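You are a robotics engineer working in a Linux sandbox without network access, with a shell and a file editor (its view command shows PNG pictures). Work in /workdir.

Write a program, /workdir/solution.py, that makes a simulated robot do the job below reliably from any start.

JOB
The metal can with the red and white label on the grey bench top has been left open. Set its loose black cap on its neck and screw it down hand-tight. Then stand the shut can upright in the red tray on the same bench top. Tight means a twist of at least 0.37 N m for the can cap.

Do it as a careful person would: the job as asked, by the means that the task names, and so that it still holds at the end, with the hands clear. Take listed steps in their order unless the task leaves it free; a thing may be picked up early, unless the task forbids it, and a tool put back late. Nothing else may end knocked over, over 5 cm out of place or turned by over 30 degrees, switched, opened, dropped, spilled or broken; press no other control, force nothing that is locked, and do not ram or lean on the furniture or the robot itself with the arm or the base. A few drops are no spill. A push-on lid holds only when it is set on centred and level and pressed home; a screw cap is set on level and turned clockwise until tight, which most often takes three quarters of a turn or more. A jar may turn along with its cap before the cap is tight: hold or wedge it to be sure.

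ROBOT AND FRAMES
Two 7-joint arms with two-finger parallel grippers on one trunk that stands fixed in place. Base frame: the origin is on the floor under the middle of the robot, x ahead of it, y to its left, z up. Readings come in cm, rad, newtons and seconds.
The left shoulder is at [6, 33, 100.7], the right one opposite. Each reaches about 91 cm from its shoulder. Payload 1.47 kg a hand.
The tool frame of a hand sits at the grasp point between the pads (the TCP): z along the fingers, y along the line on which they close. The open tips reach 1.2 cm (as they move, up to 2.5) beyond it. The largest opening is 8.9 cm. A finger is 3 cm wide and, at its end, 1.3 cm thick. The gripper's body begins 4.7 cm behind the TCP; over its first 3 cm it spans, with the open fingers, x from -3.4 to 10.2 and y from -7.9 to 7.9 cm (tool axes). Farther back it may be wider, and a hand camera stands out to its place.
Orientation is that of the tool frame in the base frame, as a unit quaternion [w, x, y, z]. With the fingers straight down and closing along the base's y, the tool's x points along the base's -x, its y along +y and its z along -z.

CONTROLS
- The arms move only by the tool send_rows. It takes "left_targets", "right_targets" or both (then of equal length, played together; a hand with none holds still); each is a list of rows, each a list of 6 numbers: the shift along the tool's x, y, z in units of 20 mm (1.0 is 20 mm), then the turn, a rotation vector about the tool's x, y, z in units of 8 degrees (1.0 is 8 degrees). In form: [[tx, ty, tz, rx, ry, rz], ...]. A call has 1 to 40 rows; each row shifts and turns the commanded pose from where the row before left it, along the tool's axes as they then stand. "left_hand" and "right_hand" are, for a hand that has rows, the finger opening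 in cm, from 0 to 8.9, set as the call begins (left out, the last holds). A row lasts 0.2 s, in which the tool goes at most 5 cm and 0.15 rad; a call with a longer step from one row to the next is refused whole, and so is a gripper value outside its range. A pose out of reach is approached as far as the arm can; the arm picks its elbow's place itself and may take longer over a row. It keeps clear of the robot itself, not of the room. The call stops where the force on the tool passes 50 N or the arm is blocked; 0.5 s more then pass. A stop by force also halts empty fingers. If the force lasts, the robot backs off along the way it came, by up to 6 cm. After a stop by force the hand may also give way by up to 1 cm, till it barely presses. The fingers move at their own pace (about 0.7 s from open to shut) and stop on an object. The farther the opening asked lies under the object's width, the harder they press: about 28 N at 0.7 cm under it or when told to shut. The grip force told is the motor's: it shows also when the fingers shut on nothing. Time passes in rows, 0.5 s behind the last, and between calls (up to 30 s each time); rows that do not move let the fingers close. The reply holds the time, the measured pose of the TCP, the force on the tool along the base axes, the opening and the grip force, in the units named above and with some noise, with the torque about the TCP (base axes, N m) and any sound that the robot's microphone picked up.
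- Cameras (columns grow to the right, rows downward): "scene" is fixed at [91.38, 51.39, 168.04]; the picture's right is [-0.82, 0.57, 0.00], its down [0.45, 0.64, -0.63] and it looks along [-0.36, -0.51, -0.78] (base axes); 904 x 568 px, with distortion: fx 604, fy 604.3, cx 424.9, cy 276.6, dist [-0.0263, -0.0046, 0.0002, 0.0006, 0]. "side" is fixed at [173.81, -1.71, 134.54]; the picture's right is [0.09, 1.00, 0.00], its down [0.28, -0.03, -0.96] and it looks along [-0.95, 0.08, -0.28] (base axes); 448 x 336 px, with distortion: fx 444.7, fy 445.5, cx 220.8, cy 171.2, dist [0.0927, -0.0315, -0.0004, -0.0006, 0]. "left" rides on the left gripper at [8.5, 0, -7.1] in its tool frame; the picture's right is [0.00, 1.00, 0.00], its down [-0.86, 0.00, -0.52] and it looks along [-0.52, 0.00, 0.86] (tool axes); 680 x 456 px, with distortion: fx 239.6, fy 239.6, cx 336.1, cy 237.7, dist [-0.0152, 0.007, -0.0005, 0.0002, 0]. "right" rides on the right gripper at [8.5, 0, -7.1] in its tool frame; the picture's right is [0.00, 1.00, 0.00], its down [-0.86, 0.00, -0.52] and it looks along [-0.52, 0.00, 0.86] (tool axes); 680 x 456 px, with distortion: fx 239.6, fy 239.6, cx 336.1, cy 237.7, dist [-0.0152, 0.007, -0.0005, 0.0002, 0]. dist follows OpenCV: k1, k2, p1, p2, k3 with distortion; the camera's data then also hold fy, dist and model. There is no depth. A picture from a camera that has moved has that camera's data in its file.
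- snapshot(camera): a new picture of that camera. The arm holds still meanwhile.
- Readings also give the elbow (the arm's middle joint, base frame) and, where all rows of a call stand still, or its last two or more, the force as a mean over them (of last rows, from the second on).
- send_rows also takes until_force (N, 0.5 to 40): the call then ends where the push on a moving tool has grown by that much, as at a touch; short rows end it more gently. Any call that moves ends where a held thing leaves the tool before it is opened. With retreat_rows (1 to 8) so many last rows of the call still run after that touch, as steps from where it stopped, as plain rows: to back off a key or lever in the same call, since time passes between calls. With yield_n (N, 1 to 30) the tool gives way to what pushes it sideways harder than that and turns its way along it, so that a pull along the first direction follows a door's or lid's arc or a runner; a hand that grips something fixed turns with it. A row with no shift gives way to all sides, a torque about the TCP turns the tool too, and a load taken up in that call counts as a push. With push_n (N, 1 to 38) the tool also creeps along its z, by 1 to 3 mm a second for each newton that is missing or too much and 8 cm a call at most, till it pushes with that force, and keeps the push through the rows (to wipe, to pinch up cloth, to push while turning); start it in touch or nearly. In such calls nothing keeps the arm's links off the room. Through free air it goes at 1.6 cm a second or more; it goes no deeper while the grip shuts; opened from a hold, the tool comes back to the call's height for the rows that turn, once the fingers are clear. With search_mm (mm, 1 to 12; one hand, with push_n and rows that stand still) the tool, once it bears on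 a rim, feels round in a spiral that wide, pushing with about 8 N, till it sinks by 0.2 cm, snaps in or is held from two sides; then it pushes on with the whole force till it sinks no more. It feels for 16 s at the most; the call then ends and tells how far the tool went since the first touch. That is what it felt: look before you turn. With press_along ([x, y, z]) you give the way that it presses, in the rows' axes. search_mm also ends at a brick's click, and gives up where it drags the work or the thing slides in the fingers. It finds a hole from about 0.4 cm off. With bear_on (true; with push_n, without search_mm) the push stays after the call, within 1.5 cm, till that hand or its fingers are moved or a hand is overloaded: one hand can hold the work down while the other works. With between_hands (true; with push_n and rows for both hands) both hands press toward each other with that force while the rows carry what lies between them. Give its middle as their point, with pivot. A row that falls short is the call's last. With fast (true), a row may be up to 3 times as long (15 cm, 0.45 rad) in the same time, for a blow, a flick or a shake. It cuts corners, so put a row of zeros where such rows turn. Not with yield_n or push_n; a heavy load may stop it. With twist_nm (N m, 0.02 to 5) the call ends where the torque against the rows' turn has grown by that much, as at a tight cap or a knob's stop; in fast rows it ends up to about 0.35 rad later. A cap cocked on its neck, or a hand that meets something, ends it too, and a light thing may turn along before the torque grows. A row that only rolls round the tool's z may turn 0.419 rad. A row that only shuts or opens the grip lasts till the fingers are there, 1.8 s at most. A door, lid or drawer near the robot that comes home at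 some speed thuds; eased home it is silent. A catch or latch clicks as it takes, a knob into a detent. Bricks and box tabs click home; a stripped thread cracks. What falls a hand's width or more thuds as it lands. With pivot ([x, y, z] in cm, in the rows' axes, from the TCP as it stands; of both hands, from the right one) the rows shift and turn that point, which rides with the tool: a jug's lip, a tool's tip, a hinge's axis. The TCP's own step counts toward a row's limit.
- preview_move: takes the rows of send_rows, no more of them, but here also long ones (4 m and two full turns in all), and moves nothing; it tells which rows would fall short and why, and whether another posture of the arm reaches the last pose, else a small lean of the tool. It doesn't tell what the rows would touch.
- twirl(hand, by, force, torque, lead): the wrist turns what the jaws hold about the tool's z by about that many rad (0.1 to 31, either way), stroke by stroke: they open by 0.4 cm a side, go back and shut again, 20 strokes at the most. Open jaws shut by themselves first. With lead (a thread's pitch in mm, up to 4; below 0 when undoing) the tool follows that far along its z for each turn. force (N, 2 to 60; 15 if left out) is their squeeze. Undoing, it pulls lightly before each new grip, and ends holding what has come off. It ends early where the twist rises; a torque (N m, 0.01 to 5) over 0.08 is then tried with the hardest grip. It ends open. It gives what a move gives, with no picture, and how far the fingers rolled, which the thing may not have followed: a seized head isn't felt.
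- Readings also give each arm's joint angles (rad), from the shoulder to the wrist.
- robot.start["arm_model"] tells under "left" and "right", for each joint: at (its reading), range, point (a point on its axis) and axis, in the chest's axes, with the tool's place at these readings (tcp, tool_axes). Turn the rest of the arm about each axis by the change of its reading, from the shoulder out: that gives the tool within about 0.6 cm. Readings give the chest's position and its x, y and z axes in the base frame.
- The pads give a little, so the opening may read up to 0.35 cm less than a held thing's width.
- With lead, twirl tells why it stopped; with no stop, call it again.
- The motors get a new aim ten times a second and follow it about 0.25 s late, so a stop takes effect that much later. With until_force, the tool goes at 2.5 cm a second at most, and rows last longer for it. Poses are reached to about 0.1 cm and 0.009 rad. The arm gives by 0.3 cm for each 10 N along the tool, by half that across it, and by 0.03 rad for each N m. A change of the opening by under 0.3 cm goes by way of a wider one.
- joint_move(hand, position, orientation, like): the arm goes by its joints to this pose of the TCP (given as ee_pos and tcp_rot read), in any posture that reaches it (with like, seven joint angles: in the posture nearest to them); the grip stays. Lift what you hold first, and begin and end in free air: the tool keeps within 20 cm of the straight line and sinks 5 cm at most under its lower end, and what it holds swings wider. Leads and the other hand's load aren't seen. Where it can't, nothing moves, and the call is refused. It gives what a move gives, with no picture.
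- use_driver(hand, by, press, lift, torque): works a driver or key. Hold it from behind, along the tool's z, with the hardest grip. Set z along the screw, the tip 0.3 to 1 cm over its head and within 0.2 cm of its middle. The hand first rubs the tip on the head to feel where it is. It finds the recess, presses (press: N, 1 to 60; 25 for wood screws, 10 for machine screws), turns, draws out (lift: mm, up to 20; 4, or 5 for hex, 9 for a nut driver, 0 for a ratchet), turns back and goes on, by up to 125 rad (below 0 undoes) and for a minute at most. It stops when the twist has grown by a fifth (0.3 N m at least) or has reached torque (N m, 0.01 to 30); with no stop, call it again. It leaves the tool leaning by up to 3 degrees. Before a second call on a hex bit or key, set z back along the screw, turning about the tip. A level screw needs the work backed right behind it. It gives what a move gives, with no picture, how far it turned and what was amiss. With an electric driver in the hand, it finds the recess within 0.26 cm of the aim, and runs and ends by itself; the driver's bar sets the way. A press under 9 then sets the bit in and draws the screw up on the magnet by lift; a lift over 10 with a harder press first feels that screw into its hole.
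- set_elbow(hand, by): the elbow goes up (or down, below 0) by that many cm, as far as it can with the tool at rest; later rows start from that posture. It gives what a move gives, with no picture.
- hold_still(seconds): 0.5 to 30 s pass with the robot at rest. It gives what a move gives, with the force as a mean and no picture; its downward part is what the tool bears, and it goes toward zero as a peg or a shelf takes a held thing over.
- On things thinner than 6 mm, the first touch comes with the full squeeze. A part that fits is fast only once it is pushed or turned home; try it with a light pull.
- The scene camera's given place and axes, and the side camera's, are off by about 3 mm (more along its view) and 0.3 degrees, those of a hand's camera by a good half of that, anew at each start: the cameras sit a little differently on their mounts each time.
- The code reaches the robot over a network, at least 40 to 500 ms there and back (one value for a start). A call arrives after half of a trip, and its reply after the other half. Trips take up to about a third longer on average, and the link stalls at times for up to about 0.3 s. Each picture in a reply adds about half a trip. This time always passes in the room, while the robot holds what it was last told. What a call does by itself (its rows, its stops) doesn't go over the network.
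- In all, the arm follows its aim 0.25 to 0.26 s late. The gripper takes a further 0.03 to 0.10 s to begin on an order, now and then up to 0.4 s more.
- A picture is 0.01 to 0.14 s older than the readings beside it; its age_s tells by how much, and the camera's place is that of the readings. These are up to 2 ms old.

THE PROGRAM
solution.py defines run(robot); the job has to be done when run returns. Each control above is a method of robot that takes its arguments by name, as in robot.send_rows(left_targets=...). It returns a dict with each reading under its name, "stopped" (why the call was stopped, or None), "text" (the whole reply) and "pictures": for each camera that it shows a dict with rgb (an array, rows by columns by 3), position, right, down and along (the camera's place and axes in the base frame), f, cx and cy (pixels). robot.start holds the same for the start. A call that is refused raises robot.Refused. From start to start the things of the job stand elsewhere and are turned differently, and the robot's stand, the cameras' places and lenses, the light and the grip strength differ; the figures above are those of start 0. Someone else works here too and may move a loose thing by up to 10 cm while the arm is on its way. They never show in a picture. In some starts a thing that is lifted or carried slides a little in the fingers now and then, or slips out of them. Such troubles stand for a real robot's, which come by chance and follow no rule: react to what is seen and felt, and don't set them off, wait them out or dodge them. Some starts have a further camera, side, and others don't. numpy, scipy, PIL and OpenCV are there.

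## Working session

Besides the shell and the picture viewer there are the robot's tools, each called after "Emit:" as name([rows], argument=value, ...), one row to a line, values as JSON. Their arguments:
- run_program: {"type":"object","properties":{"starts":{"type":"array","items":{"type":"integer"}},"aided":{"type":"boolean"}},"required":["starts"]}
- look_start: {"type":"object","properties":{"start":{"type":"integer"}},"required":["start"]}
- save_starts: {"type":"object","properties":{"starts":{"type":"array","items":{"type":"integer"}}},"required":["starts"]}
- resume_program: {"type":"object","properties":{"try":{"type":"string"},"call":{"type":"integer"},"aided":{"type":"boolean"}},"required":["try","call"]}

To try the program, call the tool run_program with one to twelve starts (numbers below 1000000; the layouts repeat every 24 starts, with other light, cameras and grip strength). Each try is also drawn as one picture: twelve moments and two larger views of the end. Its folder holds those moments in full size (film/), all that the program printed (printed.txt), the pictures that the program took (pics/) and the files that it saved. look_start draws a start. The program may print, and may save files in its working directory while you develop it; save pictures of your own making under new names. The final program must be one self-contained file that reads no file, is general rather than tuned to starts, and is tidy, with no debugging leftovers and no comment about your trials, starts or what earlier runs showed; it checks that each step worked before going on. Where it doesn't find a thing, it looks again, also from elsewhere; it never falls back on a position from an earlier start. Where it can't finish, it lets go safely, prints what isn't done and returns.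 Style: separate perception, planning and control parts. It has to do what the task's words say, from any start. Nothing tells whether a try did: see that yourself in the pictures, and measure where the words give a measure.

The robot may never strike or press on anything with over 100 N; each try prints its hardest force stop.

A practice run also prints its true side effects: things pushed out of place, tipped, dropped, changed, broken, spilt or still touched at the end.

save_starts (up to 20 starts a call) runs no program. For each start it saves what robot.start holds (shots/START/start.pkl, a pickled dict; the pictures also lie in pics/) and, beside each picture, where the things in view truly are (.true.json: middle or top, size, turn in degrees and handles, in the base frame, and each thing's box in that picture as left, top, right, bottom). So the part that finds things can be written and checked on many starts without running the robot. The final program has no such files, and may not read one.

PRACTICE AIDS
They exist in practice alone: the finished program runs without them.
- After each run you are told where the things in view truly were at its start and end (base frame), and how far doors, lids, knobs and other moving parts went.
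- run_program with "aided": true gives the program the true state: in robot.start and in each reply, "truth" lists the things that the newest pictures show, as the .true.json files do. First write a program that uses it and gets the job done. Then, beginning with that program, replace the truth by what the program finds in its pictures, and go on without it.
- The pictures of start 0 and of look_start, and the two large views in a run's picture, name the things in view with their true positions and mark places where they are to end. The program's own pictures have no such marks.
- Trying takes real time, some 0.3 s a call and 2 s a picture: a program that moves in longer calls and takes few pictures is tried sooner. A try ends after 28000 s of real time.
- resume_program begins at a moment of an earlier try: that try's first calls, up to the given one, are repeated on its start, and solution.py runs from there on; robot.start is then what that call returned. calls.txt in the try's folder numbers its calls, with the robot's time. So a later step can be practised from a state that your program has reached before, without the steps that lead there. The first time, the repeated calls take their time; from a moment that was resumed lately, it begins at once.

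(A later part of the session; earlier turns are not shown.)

```bash
cd /workdir && sed -n 420,960p solution.py
```

```text
    """The can's place as seen from beside it, or None if it isn't near the guess."""
    foot, support = fit_body([view], shut_can_outlines if shut else open_can_side_outlines, guess,
                             [0.3, 0.3, 0.05], (8, 5, 3, 2))
    return np.append(foot[:2], guess[2]) if support.mean() > 0.6 else None


def cap_foot_height(view, expected):
    """The height of the foot of a cap between upright fingers, told by its far top edge, or None."""
    radius, height = CAP_PROFILE[-1]
    far_side = heading_of(expected - view.position) + np.arange(-48, 49, 4.0)

    def outlines(rise, _):
        return [arc(expected + (height + rise[0]) * UP, radius, far_side, least_step=0.04)]

    rise, support = fit_outlines([view], outlines, [0.0], [1.0], (24, 12, 6, 3))
    return expected[2] + rise[0] if support.min() > 0.6 else None


def shut_can_hangs_low(view, expected):
    """Tells, by the size of its cap, if the can in the hand is lower than its expected place."""
    def top_outline(foot, _):
        return shut_can_outlines(foot, view)[:1]

    fits = [fit_body([view], top_outline, expected - sink * UP, [0.5] * 3, (20, 10, 5, 3))
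            for sink in np.arange(0.0, 8.0, 1.5)]
    foot, support = max(fits, key=lambda fit: fit[1].mean())
    return support.mean() < 0.45 or foot[2] < expected[2] - 1.5


@dataclass
class Tray:
    centre: np.ndarray   # the middle of its foot
    heading: float       # of its long side

    @property
    def floor_centre(self):
        return self.centre + TRAY_FLOOR * UP

    def contains(self, place):
        offset = np.array([unit(self.heading), unit(self.heading + 90)]) @ (place - self.centre)
        return bool((np.abs(offset) < np.subtract(TRAY_FOOT_HALF, 1.0)).all())

    def corners(self):
        along, across = unit(self.heading), unit(self.heading + 90)
        corners = []
        for (length, width), height in ((TRAY_FOOT_HALF, 0.0), (TRAY_HALF, TRAY_HEIGHT)):
            corners += [self.centre + i * (length - a) * along + j * (width - b) * across + height * UP
                        for i in (-1, 1) for j in (-1, 1) for a, b in ((0, 0.7), (0.7, 0))]
        return np.array(corners)


def red_patches(views, bench):
    """The trays that would cover the most red, one for each quarter of the headings."""
    grid = Map(0.5)
    red = seen = 0.0
    for view in views:
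        redness, shown = grid.draw(view, view.redness, bench + TRAY_HEIGHT)
        red, seen = red + shown * np.clip((redness - 0.3) / 0.25, 0, 1), seen + shown
    red = (red / np.maximum(seen, 1)).astype(np.float32)
    x, y = grid.kernel_axes(18)

    def match(heading):
        c, s, _ = unit(heading)
        beyond = np.maximum(np.abs(c * x + s * y) - TRAY_HALF[0], np.abs(c * y - s * x) - TRAY_HALF[1])
        inside, around = beyond < 0, (beyond >= 0) & (beyond < 2)
        return cv2.filter2D(red, -1, inside / inside.sum() - 0.3 * around / around.sum(),
                            borderType=cv2.BORDER_CONSTANT)

    for first in range(0, 180, 45):
        scores = {heading: match(heading) for heading in range(first, first + 45, 5)}
        heading = max(scores, key=lambda key: scores[key].max())
        if scores[heading].max() > 0.3:
            yield Tray(grid.peaks(scores[heading], 1, bench)[0], heading)


def find_tray(views, bench, height_spread=0.05):
    def outlines(values, view):
        corners = Tray(values[:3], values[3]).corners()
        return [silhouette(view, corners, 100, contrast=-1, image="redness", least_step=0.08)]

    fits = [fit_outlines(views, outlines, [*guess.centre, guess.heading], [2, 2, height_spread, 10],
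                         (20, 12, 6, 4), tolerance=2.0) for guess in red_patches(views, bench)]
    values, support = max(fits, key=lambda fit: fit[1].sum(), default=(None, np.zeros(1)))
    return Tray(values[:3], values[3]) if support.max() > 0.6 else None


def tray_has_moved(view, tray):
    """Tells if a close view, which may show just a part of the tray, contradicts its place."""
    def sides(values, _):
        outlines = []
        for turn in range(4):
            outward, along = unit(values[3] + 90 * turn), unit(values[3] + 90 * turn + 90)
            camera_offset = (view.position - tray.centre) @ unit(tray.heading + 90 * turn)
            faces_camera = camera_offset > TRAY_HALF[turn % 2] + 2
            half, height = (TRAY_FOOT_HALF, 0.0) if faces_camera else (TRAY_HALF, TRAY_HEIGHT)
            middle = values[:3] + half[turn % 2] * outward + height * UP
            reach = (half[1 - turn % 2] - 1) * along
            outlines.append(segment(middle - reach, middle + reach, outward, 25,
                                    contrast=-1, image="redness", least_step=0.08))
        return outlines

    expected = np.array([*tray.centre, tray.heading])
    in_view = np.mean([view.shows(view.project(side.points), 20) for side in sides(expected, view)])
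    if in_view < 0.4:
        return False
    values, support = fit_outlines([view], sides, expected, [2, 2, 0.05, 5], (20, 12, 6, 4), tolerance=2.0)
    return support.mean() < 0.25 * in_view or apart(values, tray.centre) > 2.0


def find_front_edge(views, bench):
    """The x of the bench's near edge: the one line across that all views put in the same place."""
    grid = Map(0.25)
    votes = 0.0
    for view in views:
        colour, shown = grid.draw(view, np.log(view.rgb + np.float32(25)), bench)
        colour = cv2.GaussianBlur(colour, (0, 0), 1.0)
        colour = np.dstack([colour.mean(2), 3 * (colour[..., 1] - colour[..., 0])])
        step = np.gradient(colour, axis=0) * (shown & (np.abs(grid.y) < 45))[..., None]
        count = (step[..., 0] != 0).sum(1)
        strength = np.linalg.norm(np.clip(step, -0.02, 0.02).sum(1), axis=1) / np.maximum(count, 120)
        votes = votes + np.log(ndimage.maximum_filter1d(strength, 5) + 0.002)
    return float(grid.x[ndimage.gaussian_filter1d(votes, 1.5).argmax(), 0])


def find_bench_height(views):
    """The bench's height, from two views of the tray and of the open can, or None."""
    tray = find_tray(views, USUAL_BENCH_HEIGHT, height_spread=5.0)
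    can = tray and find_thing(views, OPEN_CAN, tray.centre[2])
    if can is None:
        return None
    foot, support = fit_body(views, open_can_outlines, can, [1, 1, 1], (8, 5, 3, 2))
    return foot[2] if np.sort(support.mean(1))[-2] > OPEN_CAN.least_support else None


@dataclass
class Scene:
    """What is on the bench. Places are those of the things' feet."""
    bench: float
    edge: float
    tray: Tray
    can: np.ndarray
    cap: np.ndarray = None   # None once it is on the can
    cap_axis: float = None   # its heading, if the cap stands on its rim


def read_scene(views, bench, edge, last_resort):
    """What the views show, or None if the tray, the can or its cap is missing.

    As a last resort, a cap that lies flat nowhere is looked for on its rim.
    """
    tray = find_tray(views, bench)
    if tray is None:
        return None

    def locate(looks):
        place = find_thing(views, looks, bench)
        if place is not None and tray.contains(place):
            return find_thing(views, looks, bench + TRAY_FLOOR, near=place)
        return place

    can = locate(OPEN_CAN)
    if can is None:
        can = locate(SHUT_CAN)
        return None if can is None else Scene(bench, edge, tray, can)
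    cap = locate(LOOSE_CAP)
    if cap is not None:
        return Scene(bench, edge, tray, can, cap)
    on_rim = find_cap_on_rim(views, bench) if last_resort else None
    return on_rim and Scene(bench, edge, tray, can, *on_rim)


# ------------------------------------------------------------------------------------- planning

def hand_rotation(heading, lean, roll=0.0):
    """Fingers down (lean 0) to level (lean 90) toward heading; unrolled, the camera is on the outer side."""
    return Rotation.from_euler("ZYZ", [heading, 180 - lean, 180 + roll], degrees=True).as_matrix()


@dataclass
class Pose:
    position: np.ndarray
    heading: float
    lean: float = 0.0

    def shifted(self, back=0.0, up=0.0):
        fingers = hand_rotation(self.heading, self.lean)[:, 2]
        return replace(self, position=self.position - back * fingers + up * UP)

    def at_height(self, height):
        return self.shifted(up=height - self.position[2])


class Reach:
    """How far one arm can stretch, from the lengths of its links."""

    def __init__(self, start, side):
        model = start["arm_model"][side]
        points, tcp = np.array(model["point"]), np.array(model["tcp"])
        fingers = np.array(model["tool_axes"])[2]
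        self.shoulder = points[0] @ np.array(start["chest axes"]) + start["chest position"]
        self.length = np.linalg.norm(points[3] - points[1]) + np.linalg.norm(points[5] - points[3])
        self.hand_length = (tcp - points[5]) @ fingers
        self.wrist_offset = np.linalg.norm(np.cross(tcp - points[5], fingers))

    def heading_to(self, place):
        return heading_of(place - self.shoulder)

    def spare(self, position, fingers=-UP):
        """The stretch that is left with the TCP there and the fingers in that direction."""
        back = self.shoulder - position + self.hand_length * fingers
        across = np.linalg.norm(np.cross(back, fingers)) - self.wrist_offset
        return self.length - np.hypot(back @ fingers, across)


@dataclass
class Block:
    """An obstacle that rises from the bench; its plan is a rectangle, grown by a radius."""
    centre: np.ndarray
    height: float
    radius: float = 0.0
    half: tuple = (0.0, 0.0)
    heading: float = 0.0

    def distance(self, points):
        offset = points - self.centre
        plan = np.abs(offset @ np.array([unit(self.heading), unit(self.heading + 90)]).T) - self.half
        beside = np.linalg.norm(np.maximum(plan, 0), axis=-1) + np.minimum(plan.max(-1), 0)
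        return np.maximum(beside - self.radius, offset[..., 2] - self.height)


def can_blocks(can):
    return [Block(can, 13.0, CAN_RADIUS), Block(can, 14.5, 3.1), Block(can, SHUT_HEIGHT, COLLAR_RADIUS)]


def cap_blocks(cap):
    return [] if cap is None else [Block(cap, CAP_HEIGHT, CAP_RADIUS)]


def tray_blocks(tray):
    return [Block(tray.centre, TRAY_HEIGHT, half=TRAY_HALF, heading=tray.heading)]


def wall_blocks(tray):
    return [Block(tray.centre + (TRAY_HALF[turn % 2] - 0.5) * unit(tray.heading + 90 * turn), TRAY_HEIGHT,
                  half=(0.5, TRAY_HALF[1 - turn % 2]), heading=tray.heading + 90 * turn)
            for turn in range(4)]


def holding_hand_blocks(can, heading):
    return [Block(can - back * unit(heading), height, half=half, heading=heading)
            for back, height, half in ((0.0, 9.0, (1.6, 5.6)), (5.5, 10.0, (3.0, 7.9)),
                                       (17.0, 18.0, (12.5, 5.3)))]


def hand_points(opening):
    """Points that fill the gripper, in the tool frame."""
    inner, knuckle = opening / 2, min(7.9, opening / 2 + 4.1)
    boxes = [((-1.6, 1.6), (inner, inner + 1.3), (-3.0, 1.5)),   # finger
             ((-1.6, 1.6), (inner, knuckle), (-8.0, -3.0)),      # its linkage
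             ((-3.7, 3.7), (0.0, 5.3), (-15.0, -4.7)),           # body
             ((-6.0, -3.7), (0.0, 2.2), (-12.5, -7.9)),          # box on the body
             ((3.7, 10.2), (0.0, 2.3), (-12.0, -4.7)),           # camera
             ((-4.5, 4.5), (0.0, 5.0), (-28.0, -15.0))]          # wrist
    half = np.vstack([np.stack(np.meshgrid(*[np.linspace(a, b, int((b - a) / 2.5) + 2) for a, b in box]),
                               -1).reshape(-1, 3) for box in boxes])
    return np.vstack([half, half * [1, -1, 1]])


HAND_POINTS = {opening: hand_points(opening) for opening in (OPEN, HALF_OPEN)}


def gap(points, blocks):
    return min((float(block.distance(points).min()) for block in blocks), default=np.inf)


def hand_gap(positions, rotation, opening, blocks):
    return gap(np.array(positions)[:, None] + HAND_POINTS[opening] @ rotation.T, blocks)


@dataclass
class Grasp:
    side: str
    heading: float
    lean: float
    height: float        # of the TCP over the thing's foot
    short: float = 0.0   # by how much the TCP stays short of the thing's axis
    room: float = 0.0    # between the hand and what stands nearby

    @property
    def rotation(self):
        return hand_rotation(self.heading, self.lean)

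    def pose(self, foot, back=0.0, up=0.0):
        position = foot + self.height * UP - self.short * unit(self.heading)
        return Pose(position, self.heading, self.lean).shifted(back, up)

    def position(self, foot, back=0.0, up=0.0):
        return self.pose(foot, back, up).position


def pinch(side, heading, lean, lowest):
    """A grasp from above in which the fingers' lowest corners come down to that height."""
    sine, cosine = np.sin(np.radians(lean)), np.cos(np.radians(lean))
    return Grasp(side, heading, lean, lowest + TIP_REACH * cosine + PAD_HALF_WIDTH * sine, 0.9 * sine)


def best_of(scored, least_room):
    """The grasp with the highest score among those that leave that much room, or None."""
    roomy = [(grasp.room + score, grasp) for score, grasp in scored if grasp.room > least_room]
    return max(roomy, key=lambda pair: pair[0])[1] if roomy else None


class Planner:
    """Chooses grasps, places and ways."""

    LEAST_ROOM, AMPLE_ROOM, LEAST_SPARE = 1.2, 3.5, 1.0
    HOLD_HEIGHT, HOLD_LEAN, CAN_APPROACH = 7.0, 83.0, 10.0
    CARRY_HEIGHT, CARRY_HEIGHT_IN_TRAY, CARRY_LEANS = 10.2, 11.0, (55, 60, 65, 70, 75, 80)
    TRAY_LIFT, BESIDE_TRAY = TRAY_HEIGHT + 3.5, 22.0
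    CAP_CARRY_HEIGHT, CAP_HOVER_HEIGHT = 22.3, 20.8   # of the TCP over the bench

    def __init__(self, start):
        self.reach = {side: Reach(start, side) for side in ("left", "right")}
        self.awkward_grasps = []   # of the can: those that the arm has turned out not to get to

    def is_awkward(self, grasp):
        return any(other.side == grasp.side
                   and abs(other.heading - grasp.heading) + abs(other.lean - grasp.lean) < 8
                   for other in self.awkward_grasps)

    def carry_grasp(self, scene, goal):
        """A grasp of the can's body with which a hand can take it to goal, or None."""
        into_tray, lift = scene.tray.contains(goal), self.carry_height(scene, goal)
        height = self.CARRY_HEIGHT_IN_TRAY if scene.tray.contains(scene.can) else self.CARRY_HEIGHT
        blocks, scored = tray_blocks(scene.tray) + cap_blocks(scene.cap), []
        for side, reach in self.reach.items():
            farther = max(scene.can, goal, key=lambda place: apart(place, reach.shoulder))
            for lean in self.CARRY_LEANS[:2] if into_tray else self.CARRY_LEANS:
                for turn in range(-50, 51, 10):
                    grasp = Grasp(side, reach.heading_to(farther) + turn, lean, height, 0.6)
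                    spare = min(reach.spare(grasp.position(place, up=up), grasp.rotation[:, 2])
                                for place in (scene.can, goal) for up in (0, lift))
                    if spare < self.LEAST_SPARE or self.is_awkward(grasp):
                        continue
                    way = [grasp.position(place, share * self.CAN_APPROACH) for share in (0.0, 0.5, 1.0)
                           for place in ([scene.can] if into_tray else [scene.can, goal])]
                    if not into_tray:
                        way += [grasp.position(place, up=lift) for place in np.linspace(scene.can, goal, 6)]
                    grasp.room = min(hand_gap(way, grasp.rotation, OPEN, blocks), self.LEAST_ROOM + 1)
                    across = abs(farther[1] - reach.shoulder[1])
                    scored.append((0.2 * min(spare, 6) - 0.02 * (abs(turn) + across) - 0.03 * lean, grasp))
        return best_of(scored, 0.4)

    def hold_grasp(self, scene, can, cap):
        """The left hand's grasp of the can's body from the side, or None."""
        blocks = tray_blocks(scene.tray) + cap_blocks(cap)
        reach, scored = self.reach["left"], []
        for heading in range(-45, 1, 5):
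            grasp = Grasp("left", heading, self.HOLD_LEAN, self.HOLD_HEIGHT)
            way = [grasp.position(can, share * self.CAN_APPROACH) for share in (0.0, 0.5, 1.0)]
            wrist = grasp.position(can, reach.hand_length)
            if (reach.spare(way[0], grasp.rotation[:, 2]) > self.LEAST_SPARE and wrist[0] < scene.edge - 8
                    and not self.is_awkward(grasp)):
                grasp.room = min(hand_gap(way, grasp.rotation, OPEN, blocks), self.AMPLE_ROOM)
                scored.append((-0.02 * abs(heading + 25), grasp))
        return best_of(scored, self.LEAST_ROOM)

    def raised(self, side, pose, height):
        """The pose lifted to that height, and drawn toward the shoulder as far as the reach asks."""
        reach, pose = self.reach[side], pose.at_height(height)
        fingers = hand_rotation(pose.heading, pose.lean)[:, 2]
        while reach.spare(pose.position, fingers) < self.LEAST_SPARE:
            pose = replace(pose, position=pose.position - 0.25 * unit(reach.heading_to(pose.position)))
        return pose

    def overhead(self, place):
        """The nearest to straight above a place that the upright right hand gets, higher than the can."""
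        return self.raised("right", Pose(place, 0.0), place[2] + self.CAP_CARRY_HEIGHT).position

    def upright_cap_grasp(self, cap, blocks):
        """The right hand's grasp of the cap from straight above, or None."""
        reach, scored = self.reach["right"], []
        if reach.spare(cap + 6 * UP) < self.LEAST_SPARE:
            return None
        for turn in range(-135, 136, 15):
            grasp = pinch("right", reach.heading_to(cap) + turn, 0, 0.1)
            way = np.linspace(grasp.position(cap), self.overhead(cap), 3)
            grasp.room = min(hand_gap(way, grasp.rotation, HALF_OPEN, blocks), self.AMPLE_ROOM)
            scored.append((-0.003 * abs(turn), grasp))
        return best_of(scored, self.LEAST_ROOM)

    def shifting_cap_grasp(self, scene, goal):
        """A grasp, leaning if need be, with which a hand can take the cap to goal, or None."""
        blocks, scored = tray_blocks(scene.tray) + can_blocks(scene.can), []
        for side, reach in self.reach.items():
            for lean in (0, 15, 25, 35, 45):
                for turn in range(-135, 136, 15) if lean == 0 else range(-60, 61, 15):
                    grasp = pinch(side, reach.heading_to(scene.cap) + turn, lean, 0.15)
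                    way = [*np.linspace(grasp.position(scene.cap), grasp.position(goal), 4),
                           grasp.position(scene.cap, 6), grasp.position(goal, 6)]
                    if min(reach.spare(p + 2 * UP, grasp.rotation[:, 2]) for p in way) > self.LEAST_SPARE:
                        grasp.room = min(hand_gap(way, grasp.rotation, HALF_OPEN, blocks), self.AMPLE_ROOM)
                        scored.append((-0.003 * abs(turn) - 0.03 * lean, grasp))
        return best_of(scored, 0.7 * self.LEAST_ROOM)

    def toppling_way(self, scene):
        """How a hand is held to push the cap off its rim, and from which place it starts; or None."""
        starts = [scene.cap + 4.5 * unit(scene.cap_axis + turn) for turn in (0, 180)]
        ways = [(self.shifting_cap_grasp(replace(scene, cap=start), scene.cap), start) for start in starts]
        return min((way for way in ways if way[0]), key=lambda way: way[1][0], default=None)

    def work_room(self, scene, can, cap):
        """The least room that the hands have if the can is shut at this place; None if it can't be."""
        if self.reach["right"].spare(can + self.CAP_HOVER_HEIGHT * UP) < self.LEAST_SPARE:
            return None
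        if cap is not None and apart(can, cap) < 10:
            return None
        hold = self.hold_grasp(scene, can, cap)
        if hold is None or cap is None:
            return hold and hold.room
        blocks = tray_blocks(scene.tray) + can_blocks(can) + holding_hand_blocks(can, hold.heading)
        pick = self.upright_cap_grasp(cap, blocks)
        return pick and min(pick.room, hold.room)

    def forgives_error(self, scene, place, cap):
        """Tells if the can may be shut even if it is set down a little off that place."""
        return all(self.work_room(scene, place + 0.4 * unit(heading), cap) for heading in (0, 90, 180, 270))

    def work_place(self, scene, cap):
        """The best place for shutting the can with the cap lying there, or None."""
        scored = []
        for depth, y in product(np.arange(CAN_RADIUS + 1, CAN_RADIUS + 8), np.arange(-30.0, 10.0)):
            place = np.array([scene.edge + depth, y, scene.bench])
            spare = self.reach["right"].spare(place + self.CAP_HOVER_HEIGHT * UP)
            if spare > self.LEAST_SPARE and gap(place, tray_blocks(scene.tray)) > CAN_RADIUS + 3:
                way = apart(scene.can, place) + apart(place, scene.tray.centre)
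                scored.append((0.6 * min(depth, 8.0) + 0.5 * min(spare, 2.0) - 0.04 * way, place))
        best, best_score = None, -np.inf
        for score, place in sorted(scored, key=lambda pair: -pair[0]):
            if score + self.AMPLE_ROOM <= best_score:
                break
            room = self.work_room(scene, place, cap) or 0.0
            if (room > self.LEAST_ROOM + 0.5 and score + room > best_score
                    and self.forgives_error(scene, place, cap)):
                best, best_score = place, score + room
        return best

    def parking_places(self, scene, work_place):
        """Places for the cap beside the work place, the nearest to the cap first."""
        places = [np.array([scene.edge + depth, work_place[1] - aside, scene.bench])
                  for depth in (6.0, 8.0, 10.0) for aside in (16.0, 19.0, 22.0)]
        places = [place for place in places if self.reach["right"].spare(place + 6 * UP) > 2.0
                  and self.forgives_error(scene, work_place, place)]
        return sorted(places, key=lambda place: apart(place, scene.cap) - 1.5 * place[0])

    def cap_shift(self, scene, parking_places):
        """A grasp of the cap and the first parking place to which it can be taken, or None."""
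        return next(((grasp, place) for place in parking_places
                     if (grasp := self.shifting_cap_grasp(scene, place))), None)

    def free_place_for_can(self, scene, parking_places):
        """The nearest place for the can that lets the cap get to a parking place, or None."""
        places = [scene.can + distance * unit(heading)
                  for distance in (4, 8, 12, 16, 22) for heading in range(0, 360, 20)]
        return next((place for place in places
                     if scene.edge + CAN_RADIUS + 1.5 < place[0] < max(scene.can[0], scene.edge + 20)
                     and gap(place, tray_blocks(scene.tray)) > CAN_RADIUS + 2 and apart(place, scene.cap) > 12
                     and self.cap_shift(replace(scene, can=place), parking_places[:3])
                     and self.carry_grasp(scene, place)), None)

    def carry_height(self, scene, goal):
        """How high the can has to be lifted to go straight to goal."""
        way = np.linspace(scene.can, goal, 30)

        def crosses(blocks):
            return gap(way, blocks) < min(CAN_RADIUS + 1.0, gap(scene.can, blocks) - 0.3)

        if crosses(wall_blocks(scene.tray)):
            return self.TRAY_LIFT
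        return CLEARANCE + CAP_HEIGHT * crosses(cap_blocks(scene.cap))

    def next_place_for_shut_can(self, scene):
        """The tray if the can stands beside it, else a place beside it, or None."""
        tray = scene.tray
        if apart(scene.can, tray.centre) < self.BESIDE_TRAY and self.carry_grasp(scene, tray.floor_centre):
            return tray.floor_centre
        places = [tray.centre + distance * unit(heading)
                  for distance in np.arange(14.0, self.BESIDE_TRAY - 1) for heading in range(100, 300, 10)]
        places = [place for place in places if place[0] > scene.edge + CAN_RADIUS + 2
                  and gap(place, tray_blocks(tray)) > CAN_RADIUS + 3]
        places.sort(key=lambda place: apart(place, tray.centre) + 0.2 * apart(place, scene.can)
                    - 0.5 * min(place[0] - scene.edge, 15) + self.carry_height(scene, place))
        return next((place for place in places if self.carry_grasp(scene, place)
                     and self.carry_grasp(replace(scene, can=place), tray.floor_centre)), None)

    def tray_grasp(self, scene, home):
        """A grasp of a wall with which a hand can draw the tray home, and where it leads; or None."""
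        tray, scored = scene.tray, []
        blocks, turn = wall_blocks(tray) + can_blocks(scene.can), tray_turn(tray, home)
        for wall, (side, reach) in product(wall_blocks(tray), self.reach.items()):
            for share, lean in product((-1, 0, 1), (0, 15, 30)):
                spot = wall.centre + share * (wall.half[1] - 4.5) * unit(wall.heading + 90)
                goal = home.centre + Rotation.from_euler("z", turn, degrees=True).apply(spot - tray.centre)
                askew = (wall.heading - reach.heading_to(spot)) % 180 - 90
                grasp = Grasp(side, reach.heading_to(spot) + askew, lean, TRAY_HEIGHT - 0.3)
                way = [grasp.position(spot, back) for back in (0, 4, 8, 12)]
                spare = min(reach.spare(place + up * UP, grasp.rotation[:, 2])
                            for place in (way[0], grasp.position(goal)) for up in (0, 8))
                if spare > self.LEAST_SPARE + 1:
                    grasp.room = min(hand_gap(way, grasp.rotation, HALF_OPEN, blocks), 2.0)
                    score = grasp.room + 0.1 * min(spare, 10) - 0.02 * (abs(askew) + lean + spot[0])
                    end = replace(grasp, heading=grasp.heading + turn).pose(goal)
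                    if grasp.room > 0.8:
                        scored.append((score, (grasp, spot, end)))
        return max(scored, key=lambda pair: pair[0])[1] if scored else None


def tray_turn(tray, home):
    """By how much the tray has to turn to stand as it did at home."""
    return (home.heading - tray.heading + 90) % 180 - 90


# -------------------------------------------------------------------------------------- control

class Setback(Exception):
    """A step has not gone as planned."""


class Slip(Setback):
    """A held thing has slid far in the fingers, or out of them."""


def required(found, trouble):
    if found is None:
        raise Setback(trouble)
    return found


class Hand:
    """One arm with its gripper and its camera."""
```

```bash
cd /workdir && sed -n 960,1472p solution.py
```

```text
    STILL = [0.0] * 6
    ELBOW_OUT = [-1.7, 1.5, 2.4, 2.0, -1.2, 1.5, 0.0]   # joint angles
    MOST_SLIDE = 6.0   # by which a held can may have sunk in the fingers

    def __init__(self, robot, readings, side, reach):
        self.robot, self.readings, self.side, self.reach = robot, readings, side, reach
        self.mount = camera_mount(robot.start["pictures"][side], self.position, self.rotation)
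        self.taken_at = None   # the pose in which it took what it holds
        self.taken_width = 0.0  # the opening then
        self.highest = 0.0     # how high it has carried that

    def reading(self, name):
        return np.array(self.readings[f"{self.side}_{name}"])

    @property
    def position(self):
        return self.reading("ee_pos")

    @property
    def rotation(self):
        return Rotation.from_quat(np.roll(self.reading("tcp_rot"), -1)).as_matrix()

    @property
    def pose(self):
        _, across, fingers = self.rotation.T
        forward = self.reach.heading_to(self.position)
        heading = forward + (heading_of(across) + 270 - forward) % 360 - 180
        return Pose(self.position, heading, np.degrees(np.arctan2(fingers @ unit(heading), -fingers[2])))

    @property
    def width(self):
        return float(self.reading("width"))

    def look(self):
        picture = self.robot.snapshot(camera=self.side)["pictures"][self.side]
        place, axes = self.mount
        return View(picture, self.position + self.rotation @ place, axes @ self.rotation.T)

    def call(self, control, **arguments):
        """Runs one of the robot's controls; returns why it stopped early, or None."""
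        reply = getattr(self.robot, control)(**arguments)
        self.readings.update(reply)
        return reply["stopped"]

    def send(self, rows, opening=None, **options):
        if opening is not None:
            options[f"{self.side}_hand"] = opening
        for first in range(0, len(rows), 40):
            stopped = self.call("send_rows", **{f"{self.side}_targets": rows[first:first + 40]}, **options)
            if stopped:
                return stopped
        return None

    def rows(self, way, step):
        """The rows that lead straight from pose to pose, at most step cm each."""
        rows, frame = [], self.rotation
        for start, goal in zip((self.pose, *way), way):
            angles = [(pose.heading, pose.lean) for pose in (start, goal)]
            count = 1 + int(max(np.linalg.norm(goal.position - start.position) / step,
                                np.linalg.norm(np.subtract(*angles)) / max(6.5, step)))
            shift = (goal.position - start.position) / count
            for heading, lean in np.linspace(*angles, count + 1)[1:]:
                turn = Rotation.from_matrix(frame.T @ hand_rotation(heading, lean))
                rows.append([*(shift @ frame / 2), *(turn.as_rotvec(degrees=True) / 8)])
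                frame = hand_rotation(heading, lean)
        return np.array(rows).tolist()

    def swing_to(self, pose, like, roll=0.0):
        """Goes to a pose by its joints, into the posture nearest to those joint angles."""
        rotation = Rotation.from_matrix(hand_rotation(pose.heading, pose.lean, roll))
        self.call("joint_move", hand=self.side, position=pose.position.tolist(),
                  orientation=np.roll(rotation.as_quat(), 1).tolist(), like=like)

    def rest(self, pose):
        """Takes up the posture with the elbow out at the side, which keeps the wrist well bent."""
        self.swing_to(pose, self.ELBOW_OUT)
        drop = self.reading("elbow")[2] - self.reach.shoulder[2] - 3.5
        if abs(drop) > 2:
            self.call("set_elbow", hand=self.side, by=-drop)

    def can_follow(self, way):
        preview = self.robot.preview_move(**{f"{self.side}_targets": self.rows(way, step=25)})
        return "every row is in reach" in preview["text"]

    def line_up(self, start, *way):
        """Goes to start, in free air, in a posture from which the arm can follow the whole way."""
        if start.lean < 70:
            self.move(start)
            if self.can_follow(way):
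                return
        outward = np.radians(self.reach.heading_to(start.position)) * (1 if self.side == "right" else -1)
        for swivel in (0.0, -0.9, 0.9):   # with the elbow up, as level fingers need it
            with suppress(self.robot.Refused):
                self.swing_to(start, [outward + swivel, 0.5, -swivel, 1.5, 0.0, 0.5, 0.0])
                if self.can_follow(way):
                    return
        raise Setback(f"the {self.side} arm cannot follow the planned way")

    def move(self, *way, step=3.0, **options):
        """Goes straight from pose to pose; returns why it stopped early, or None."""
        return self.send(self.rows(way, step), **options)

    def go(self, *way, within=0.4, **options):
        """Goes along the poses and makes sure that it is at the last, still holding what it held."""
        goal = way[-1]
        if self.taken_at:
            self.highest = max(self.highest, *(pose.position[2] for pose in way))
        for poses in [way] + 4 * [[goal]]:
            stopped = self.move(*poses, **options)
            self.check_hold()
            miss = np.linalg.norm(goal.position - self.position)
            if stopped or miss < within or miss > 3:
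                break
        if miss > within + 0.3:
            raise Setback(f"the {self.side} hand did not get through: {stopped or 'out of reach'}")

    def has_slipped(self):
        return self.taken_at is not None and self.width < self.taken_width - 0.6

    def check_hold(self):
        if self.has_slipped():
            raise Slip(f"what the {self.side} hand held has slipped")

    def touch_down(self, depth):
        """Sinks gently by at most that depth; tells if it met something."""
        return self.move(self.pose.shifted(up=-depth), step=0.3, until_force=3) is not None

    def take(self, widths, thing):
        """Shuts the fingers and makes sure that they hold something of about that width."""
        self.send([self.STILL] * 4, opening=0.0)
        if not widths[0] < self.width < widths[1]:
            raise Setback(f"the {self.side} hand missed the {thing}")
        self.taken_at, self.taken_width, self.highest = self.pose, self.width, self.position[2]

    def let_go(self):
        self.taken_at = None
        self.send([self.STILL] * 3, opening=OPEN if self.width > HALF_OPEN - 1 else HALF_OPEN)

    def put_down(self, pose, slack):
        """Lowers what it holds and lets go if it comes to stand within slack of the hand's pose."""
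        self.move(pose.shifted(up=-slack), step=0.5, until_force=3)
        self.check_hold()
        slide = self.position[2] - pose.position[2]
        if not -slack + 0.1 < slide < self.MOST_SLIDE:
            raise Setback("it did not come to stand where it should")
        self.let_go()
        if slide > 2.0:
            raise Slip(f"what the {self.side} hand held had slid by {slide:.0f} cm")

    def put_back(self):
        """Sets down what it still holds and lets go: where it took it, or close by if it hangs low."""
        if self.taken_at and self.width > 1.0 and self.highest > self.taken_at.position[2]:
            goal, distance = self.taken_at, apart(self.position, self.taken_at.position)
            if self.has_slipped() and distance > 3:
                aside = (self.position - goal.position) * [1, 1, 0] * (1 - 3 / distance)
                goal = replace(goal, position=goal.position + aside)
            self.move(self.pose.at_height(self.highest), step=1.0)
            self.move(goal.at_height(self.highest), step=2.0)
            if self.width > 1.0:
                self.move(goal.shifted(up=-0.5), step=0.5, until_force=3)
        if self.taken_at or self.width < HALF_OPEN - 1:
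            self.let_go()


class Job:
    """The steps of the job, and the choice of the next one."""

    MOST_ROUNDS, MOST_REPEATS = 20, 3
    FREE_AIR = 30.0   # over the bench: from this height on, an arm may swing by its joints
    VIEWPOINTS = [{"right": Pose(np.array([54.0, -20.0, 116.0]), 15, 42),
                   "left": Pose(np.array([54.0, 24.0, 116.0]), -10, 42)},
                  {"right": Pose(np.array([66.0, -32.0, 116.0]), 10, 35),
                   "left": Pose(np.array([52.0, 44.0, 116.0]), -5, 42)},
                  {"right": Pose(np.array([52.0, -2.0, 116.0]), 25, 42),
                   "left": Pose(np.array([68.0, 36.0, 116.0]), 0, 35)},
                  {"right": Pose(np.array([54.0, -42.0, 116.0]), 10, 42),
                   "left": Pose(np.array([70.0, 4.0, 116.0]), -15, 38)}]
    RESTS = {"right": Pose(np.array([50.0, -48.0, 118.0]), 25, 45),
             "left": Pose(np.array([50.0, 48.0, 118.0]), -25, 45)}
    CAP_WIDTHS, BODY_WIDTHS = (3.8, 4.5), (7.2, 8.3)
    SEAT_HEADING, SEATED_HEIGHT = 75.0, 15.9   # the hand's heading; the height of the cap's foot
    MEETING_OFFSET, MEETING_HEADING = (4.0, 0.0, 32.0), 55.0   # where the cap changes hands, from the can

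    def __init__(self, robot):
        self.robot = robot
        self.planner = Planner(robot.start)
        readings = dict(robot.start)
        self.hands = {side: Hand(robot, readings, side, self.planner.reach[side])
                      for side in ("right", "left")}
        self.left, self.right = self.hands["left"], self.hands["right"]
        self.bench = self.edge = None
        self.tight = False
        self.set_down = False   # whether the can was last set down gently
        self.tray_home = None   # where the tray stood before a slipping can may have pushed it
        self.undone = "the cap is not screwed tight and the can is not in the tray"

    def run(self):
        setbacks = []
        self.clear_hands()
        for _ in range(self.MOST_ROUNDS):
            try:
                if not self.next_step(self.survey()):
                    print("Done: the can is shut tight and stands in the tray.")
                    return
                setbacks.clear()
            except (Setback, self.robot.Refused) as setback:
                print(f"Setback: {setback}")
                if not isinstance(setback, Slip):
                    setbacks.append(str(setback))
            self.clear_hands()
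            if setbacks and setbacks.count(setbacks[-1]) == self.MOST_REPEATS:
                break
        print(f"Not done: {self.undone}.")

    def next_step(self, scene):
        """Takes the step that the scene calls for; tells if there was one."""
        home = self.tray_home or scene.tray
        if scene.cap is not None or not self.tight:
            self.undone = "the cap is not screwed tight and the can is not in the tray"
            if scene.cap_axis is not None:
                self.topple_cap(scene)
            elif self.planner.work_room(scene, scene.can, scene.cap):
                self.shut_can(scene)
            else:
                self.make_room(scene)
        elif not (scene.tray.contains(scene.can) and self.set_down):
            self.undone = "the can is shut tight, but it does not stand in the tray"
            self.move_can(scene, required(self.planner.next_place_for_shut_can(scene),
                                          "there is no way into the tray"))
        elif apart(scene.tray.centre, home.centre) > 3 or abs(tray_turn(scene.tray, home)) > 18:
            self.undone = "the shut can stands in the tray, but the tray is not back in its place"
            self.move_tray(scene, home)
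        else:
            return False
        return True

    def clear_hands(self):
        """Both hands let go, draw back along their fingers and go to rest, each on its own side."""
        for side, hand in self.hands.items():
            try:
                hand.put_back()
                if self.bench is not None and hand.position[2] < self.bench + self.FREE_AIR - 1:
                    hand.move(hand.pose.shifted(back=8), step=1.5)
                    hand.move(hand.pose.shifted(up=max(self.bench + 25 - hand.position[2], 0)))
                    hand.move(self.RESTS[side], opening=OPEN)
                hand.rest(self.RESTS[side])
            except self.robot.Refused as refusal:
                print(f"The {side} hand could not go to rest: {refusal}")

    def line_up(self, side, *way):
        """Brings a hand over the first pose of its way, the other one at rest unless it is holding."""
        hand, other = (self.left, self.right) if side == "left" else (self.right, self.left)
        if not other.taken_at:
            other.go(self.RESTS[other.side])
        hand.line_up(self.planner.raised(side, way[0], self.bench + self.FREE_AIR), *way)
        return hand

    # ---- looking

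    def survey(self):
        """Finds all things, from further viewpoints if the first don't show them."""
        views = []
        for viewpoints in self.VIEWPOINTS:
            for side, hand in self.hands.items():
                hand.go(viewpoints[side])
            views += [hand.look() for hand in self.hands.values()]
            if self.bench is None:
                self.bench = find_bench_height(views)
                if self.bench is None:
                    continue
                first_views = [View(picture) for picture in self.robot.start["pictures"].values()]
                self.edge = find_front_edge(views + first_views, self.bench)
            scene = read_scene(views, self.bench, self.edge, last_resort=viewpoints is self.VIEWPOINTS[-1])
            if scene is not None:
                return scene
        raise Setback("could not find the can, its cap or the tray")

    @staticmethod
    def confirm(view, looks, place, thing):
        """Where the view shows a thing, provided that it is still about at that place."""
        found = find_thing([view], looks, place[2], near=place, height_spread=0.1)
        if found is None or apart(found, place) > 1.2:
            raise Setback(f"the {thing} is no longer where it was")
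        return found

    # ---- moving things

    def make_room(self, scene):
        """Moves the can or the cap so that both hands can work on the can."""
        planner = self.planner
        place = planner.work_place(scene, scene.cap)
        if place is None and scene.cap is not None:
            place = required(planner.work_place(scene, None), "there is no room to work in")
            parking_places = planner.parking_places(scene, place)
            shift = planner.cap_shift(scene, parking_places)
            if shift is not None:
                self.move_cap(scene, *shift)
                return
            place = planner.free_place_for_can(scene, parking_places)
        self.move_can(scene, required(place, "there is no room to work in"))

    def take_can(self, grasp, scene, *onward):
        """Takes hold of the can's body from the side and leaves it standing; returns its place."""
        back, can, shut = self.planner.CAN_APPROACH, scene.can, scene.cap is None
        lookout = grasp.pose(can, back + 4, up=0.3 * grasp.lean - 13)
        try:
            hand = self.line_up(grasp.side, lookout, grasp.pose(can, back), grasp.pose(can), *onward)
        except Setback:
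            self.planner.awkward_grasps.append(grasp)
            raise
        hand.go(lookout, opening=OPEN)
        can = self.confirm(hand.look(), SHUT_CAN if shut else OPEN_CAN, can, "can")
        hand.go(grasp.pose(can, back))
        view = hand.look()
        can = required(refine_can_from_side(view, can, shut), "the can is no longer where it was")
        if tray_has_moved(view, scene.tray):
            raise Setback("the tray is no longer where it was")
        hand.go(grasp.pose(can, back=7), within=0.15)
        hand.go(grasp.pose(can), within=0.2, step=1.0, until_force=4)
        hand.take(self.BODY_WIDTHS, "can")
        return can

    def move_can(self, scene, goal):
        grasp = required(self.planner.carry_grasp(scene, goal), "the can cannot be grasped")
        hand, lift = self.hands[grasp.side], self.planner.carry_height(scene, goal)
        over_goal = grasp.pose(goal, up=lift)
        can = self.take_can(grasp, scene, grasp.pose(scene.can, up=lift), over_goal, grasp.pose(goal))
        self.set_down = False
        over_wall = lift > TRAY_HEIGHT
        step = 2.5 if over_wall else 1.5
        try:
            hand.go(grasp.pose(can, up=lift), within=0.7, step=step)
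            lifted = can + hand.position - hand.taken_at.position
            if over_wall and scene.cap is None and shut_can_hangs_low(hand.look(), lifted):
                raise Slip("the can has slid down in the fingers")
            hand.go(over_goal, within=0.7, step=step)
            hand.put_down(grasp.pose(goal), slack=0.8)
        except Slip:
            self.tray_home = self.tray_home or scene.tray
            raise
        self.set_down = True

    def move_tray(self, scene, home):
        """Draws the tray over the bench by one of its walls."""
        grasp, spot, goal = required(self.planner.tray_grasp(scene, home), "the tray cannot be grasped")
        hand = self.line_up(grasp.side, grasp.pose(spot, back=12), grasp.pose(spot), goal)
        hand.go(grasp.pose(spot, back=12), grasp.pose(spot, back=4), opening=HALF_OPEN, step=2.0)
        hand.go(grasp.pose(spot), step=0.5, until_force=4)
        hand.take((-1.0, 1.5), "tray")
        hand.go(goal.shifted(up=0.3), step=0.5, until_force=10)
        hand.let_go()

    def take_cap(self, grasp, cap, above):
        """Picks the cap up, coming from the pose above, and feels the bench; returns where it lay."""
        hand = self.hands[grasp.side]
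        hand.go(above, opening=HALF_OPEN)
        cap = self.confirm(hand.look(), LOOSE_CAP, cap, "cap")
        hand.go(grasp.pose(cap, back=5), step=2.0)
        cap = self.confirm(hand.look(), LOOSE_CAP, cap, "cap")
        hand.go(grasp.pose(cap, back=0.3), within=0.15, step=0.5, until_force=3)
        if not hand.touch_down(1.5):
            raise Setback("the fingers did not reach the bench")
        felt_bench = hand.position[2] - HALF_OPEN_TIP_REACH
        hand.go(hand.pose.shifted(up=0.4), within=0.15)
        hand.take(self.CAP_WIDTHS, "cap")
        if grasp.lean == 0:
            self.bench = felt_bench
        return cap

    def move_cap(self, scene, grasp, goal):
        above = grasp.pose(scene.cap, back=self.planner.CAP_CARRY_HEIGHT)
        hand = self.line_up(grasp.side, above, grasp.pose(scene.cap), grasp.pose(goal))
        cap = self.take_cap(grasp, scene.cap, above)
        there = replace(hand.pose, position=hand.position + goal - cap)
        hand.go(hand.pose.shifted(up=CLEARANCE), step=0.5)
        hand.go(there.shifted(up=CLEARANCE), step=1.5)
        hand.put_down(there, slack=0.6)

    # ---- shutting the can

    def shut_can(self, scene):
        self.tight = False
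        hold = self.planner.hold_grasp(scene, scene.can, scene.cap)
        can = self.take_can(hold, scene)
        if scene.cap is None:
            can = self.look_down_on(can, SHUT_CAN)
        else:
            blocks = tray_blocks(scene.tray) + can_blocks(can) + holding_hand_blocks(can, hold.heading)
            grasp = required(self.planner.upright_cap_grasp(scene.cap, blocks), "no room round the cap")
            above = Pose(self.planner.overhead(scene.cap), grasp.heading)
            can = self.look_down_on(can, OPEN_CAN, above, grasp.pose(scene.cap), above,
                                    grasp.pose(can, up=CAN_HEIGHT))
            cap = self.take_cap(grasp, scene.cap, above)
            can[2] = cap[2] = self.bench
            upturned = looks_upturned(self.right.look(), cap)
            overhang = cap - self.right.position
            overhang -= (overhang @ self.right.rotation[:, 1]) * self.right.rotation[:, 1]
            on_rim = Pose(can + CAN_HEIGHT * UP - overhang, grasp.heading)
            self.right.go(above, on_rim.shifted(up=1.5), step=3.5)
            if upturned:
                self.turn_cap_over(can, on_rim, above, hold)
                return
            self.seat_cap(can, on_rim, overhang)
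        self.screw_cap(can)
        self.tight = True

    def look_down_on(self, can, looks, *onward):
        """The can's place, as the upright right hand sees it with its camera straight above."""
        beside = can - self.right.mount[0][0] * unit(self.SEAT_HEADING)
        lookout = Pose(self.planner.overhead(beside), self.SEAT_HEADING)
        hand = self.line_up("right", lookout, *onward, Pose(can + CAN_HEIGHT * UP, self.SEAT_HEADING))
        hand.go(lookout, within=0.25, step=2.0)
        return self.confirm(hand.look(), looks, can, "can")

    def seat_cap(self, can, on_rim, overhang):
        """Lowers the held cap till it sits over the neck; overhang leads from the TCP to its foot."""
        hand = self.right
        for _ in range(2):
            hand.move(on_rim.shifted(up=-1.2), step=0.5, until_force=3)
            hand.send([hand.STILL] * 5, push_n=8, search_mm=5)
            hand.check_hold()
            expected = hand.position + overhang
            height = cap_foot_height(hand.look(), expected) or expected[2]
            if height - can[2] < self.SEATED_HEIGHT + 0.45:
                hand.let_go()
                return
            hand.go(hand.pose.at_height(on_rim.position[2] + 1.5), step=0.5)
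            if height - expected[2] > 0.5:
                break
            hand.go(on_rim.shifted(up=1.5), within=0.12, step=0.5)
        raise Setback("the cap did not go over the neck")

    def screw_cap(self, can):
        """Runs the seated cap down its thread, then tightens it while the twist is measured."""
        hand = self.right
        grip = can + (self.SEATED_HEIGHT - 0.1 + TIP_REACH) * UP
        hand.go(Pose(grip, self.SEAT_HEADING), within=0.15, step=0.5)
        if not any(hand.call("twirl", hand="right", by=2 * np.pi, force=20, torque=0.3, lead=4)
                   for _ in range(3)):
            raise Setback("the cap turns without getting tight")
        hand.go(Pose(grip - 0.25 * UP, self.SEAT_HEADING), within=0.15, opening=HALF_OPEN)
        hand.take(self.CAP_WIDTHS, "cap")
        twist = 0.0
        for _ in range(20):
            hand.send([[0, 0, 0, 0, 0, 3 / 8]] + [hand.STILL] * 3)
            twist = max(twist, hand.reading("torque")[2])
            if twist > AIMED_TORQUE:
                break
        shut = can + (SHUT_HEIGHT - CAP_HEIGHT) * UP
        height = cap_foot_height(hand.look(), shut) or shut[2]
        hand.let_go()
        if twist < TIGHT_TORQUE + 0.1:
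            raise Setback(f"the twist rose to only {twist:.2f} N m")
        if height > shut[2] + 0.5:
            raise Setback("the cap has jammed before it was right down")
        print(f"The cap is tightened to {twist:.2f} N m.")

    # ---- righting a cap that has fallen

    def topple_cap(self, scene):
        """Pushes a cap that stands on its rim over, with the tips of the shut fingers."""
        grasp, start = required(self.planner.toppling_way(scene), "no room round the cap")
        way = [grasp.pose(start, back=8, up=3), grasp.pose(start, up=3), grasp.pose(scene.cap, up=3)]
        hand = self.line_up(grasp.side, *way)
        hand.go(way[0], opening=0.0)
        hand.go(*way[1:], step=0.5, until_force=5)

    def turn_cap_over(self, can, on_rim, above, hold):
        """Turns over the upturned cap that the right hand holds, and lays it back on the bench.

        The right hand leaves it on the can's mouth; the left one takes it from there and hands it
        back, closed side first. above is the right hand's pose over the cap's place on the bench.
        """
        left, right = self.left, self.right
        on_bench, mouth = right.taken_at, can + CAN_HEIGHT * UP
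        right.put_down(on_rim, slack=0.6)
        right.go(right.pose.shifted(up=3.0))
        self.clear_hands()
        grasp = pinch("left", hold.heading, 60, 0.15)
        self.line_up("left", grasp.pose(mouth, back=8), grasp.pose(mouth))
        left.go(grasp.pose(mouth, back=8), opening=HALF_OPEN, within=0.15)
        left.go(grasp.pose(mouth), within=0.2, step=1.0, until_force=3)
        left.take(self.CAP_WIDTHS, "cap")
        left.go(grasp.pose(mouth, up=10))
        self.pass_cap(grasp, Pose(can + self.MEETING_OFFSET, self.MEETING_HEADING, 90.0))
        right.taken_at = on_bench
        self.line_up("right", above, on_bench)
        right.go(above, on_bench.shifted(up=CLEARANCE))
        right.put_down(on_bench, slack=0.6)

    def pass_cap(self, grasp, meeting):
        """The left hand, rolled on its side, offers the cap to the right one in the pose meeting."""
        left, right = self.left, self.right
        heading, roll = meeting.heading + 180 + grasp.lean, -90.0
        closed_side = -grasp.position(np.zeros(3)) @ grasp.rotation   # in the left hand's tool frame
        offer = meeting.shifted(back=CAP_HEIGHT - TIP_REACH).position
        offer -= hand_rotation(heading, 90.0, roll) @ closed_side
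        left.swing_to(Pose(offer, heading, 90.0), left.ELBOW_OUT, roll)
        try:
            left.check_hold()
            right.line_up(meeting.shifted(back=14), meeting)
            right.go(meeting.shifted(back=5), within=0.15, opening=HALF_OPEN)
            right.go(meeting, within=0.2, step=1.0, until_force=3)
            right.take(self.CAP_WIDTHS, "cap")
            left.let_go()
        finally:
            right.move(right.pose.shifted(back=10), step=1.5)
            left.rest(self.RESTS["left"])


def run(robot):
    Job(robot).run()
```

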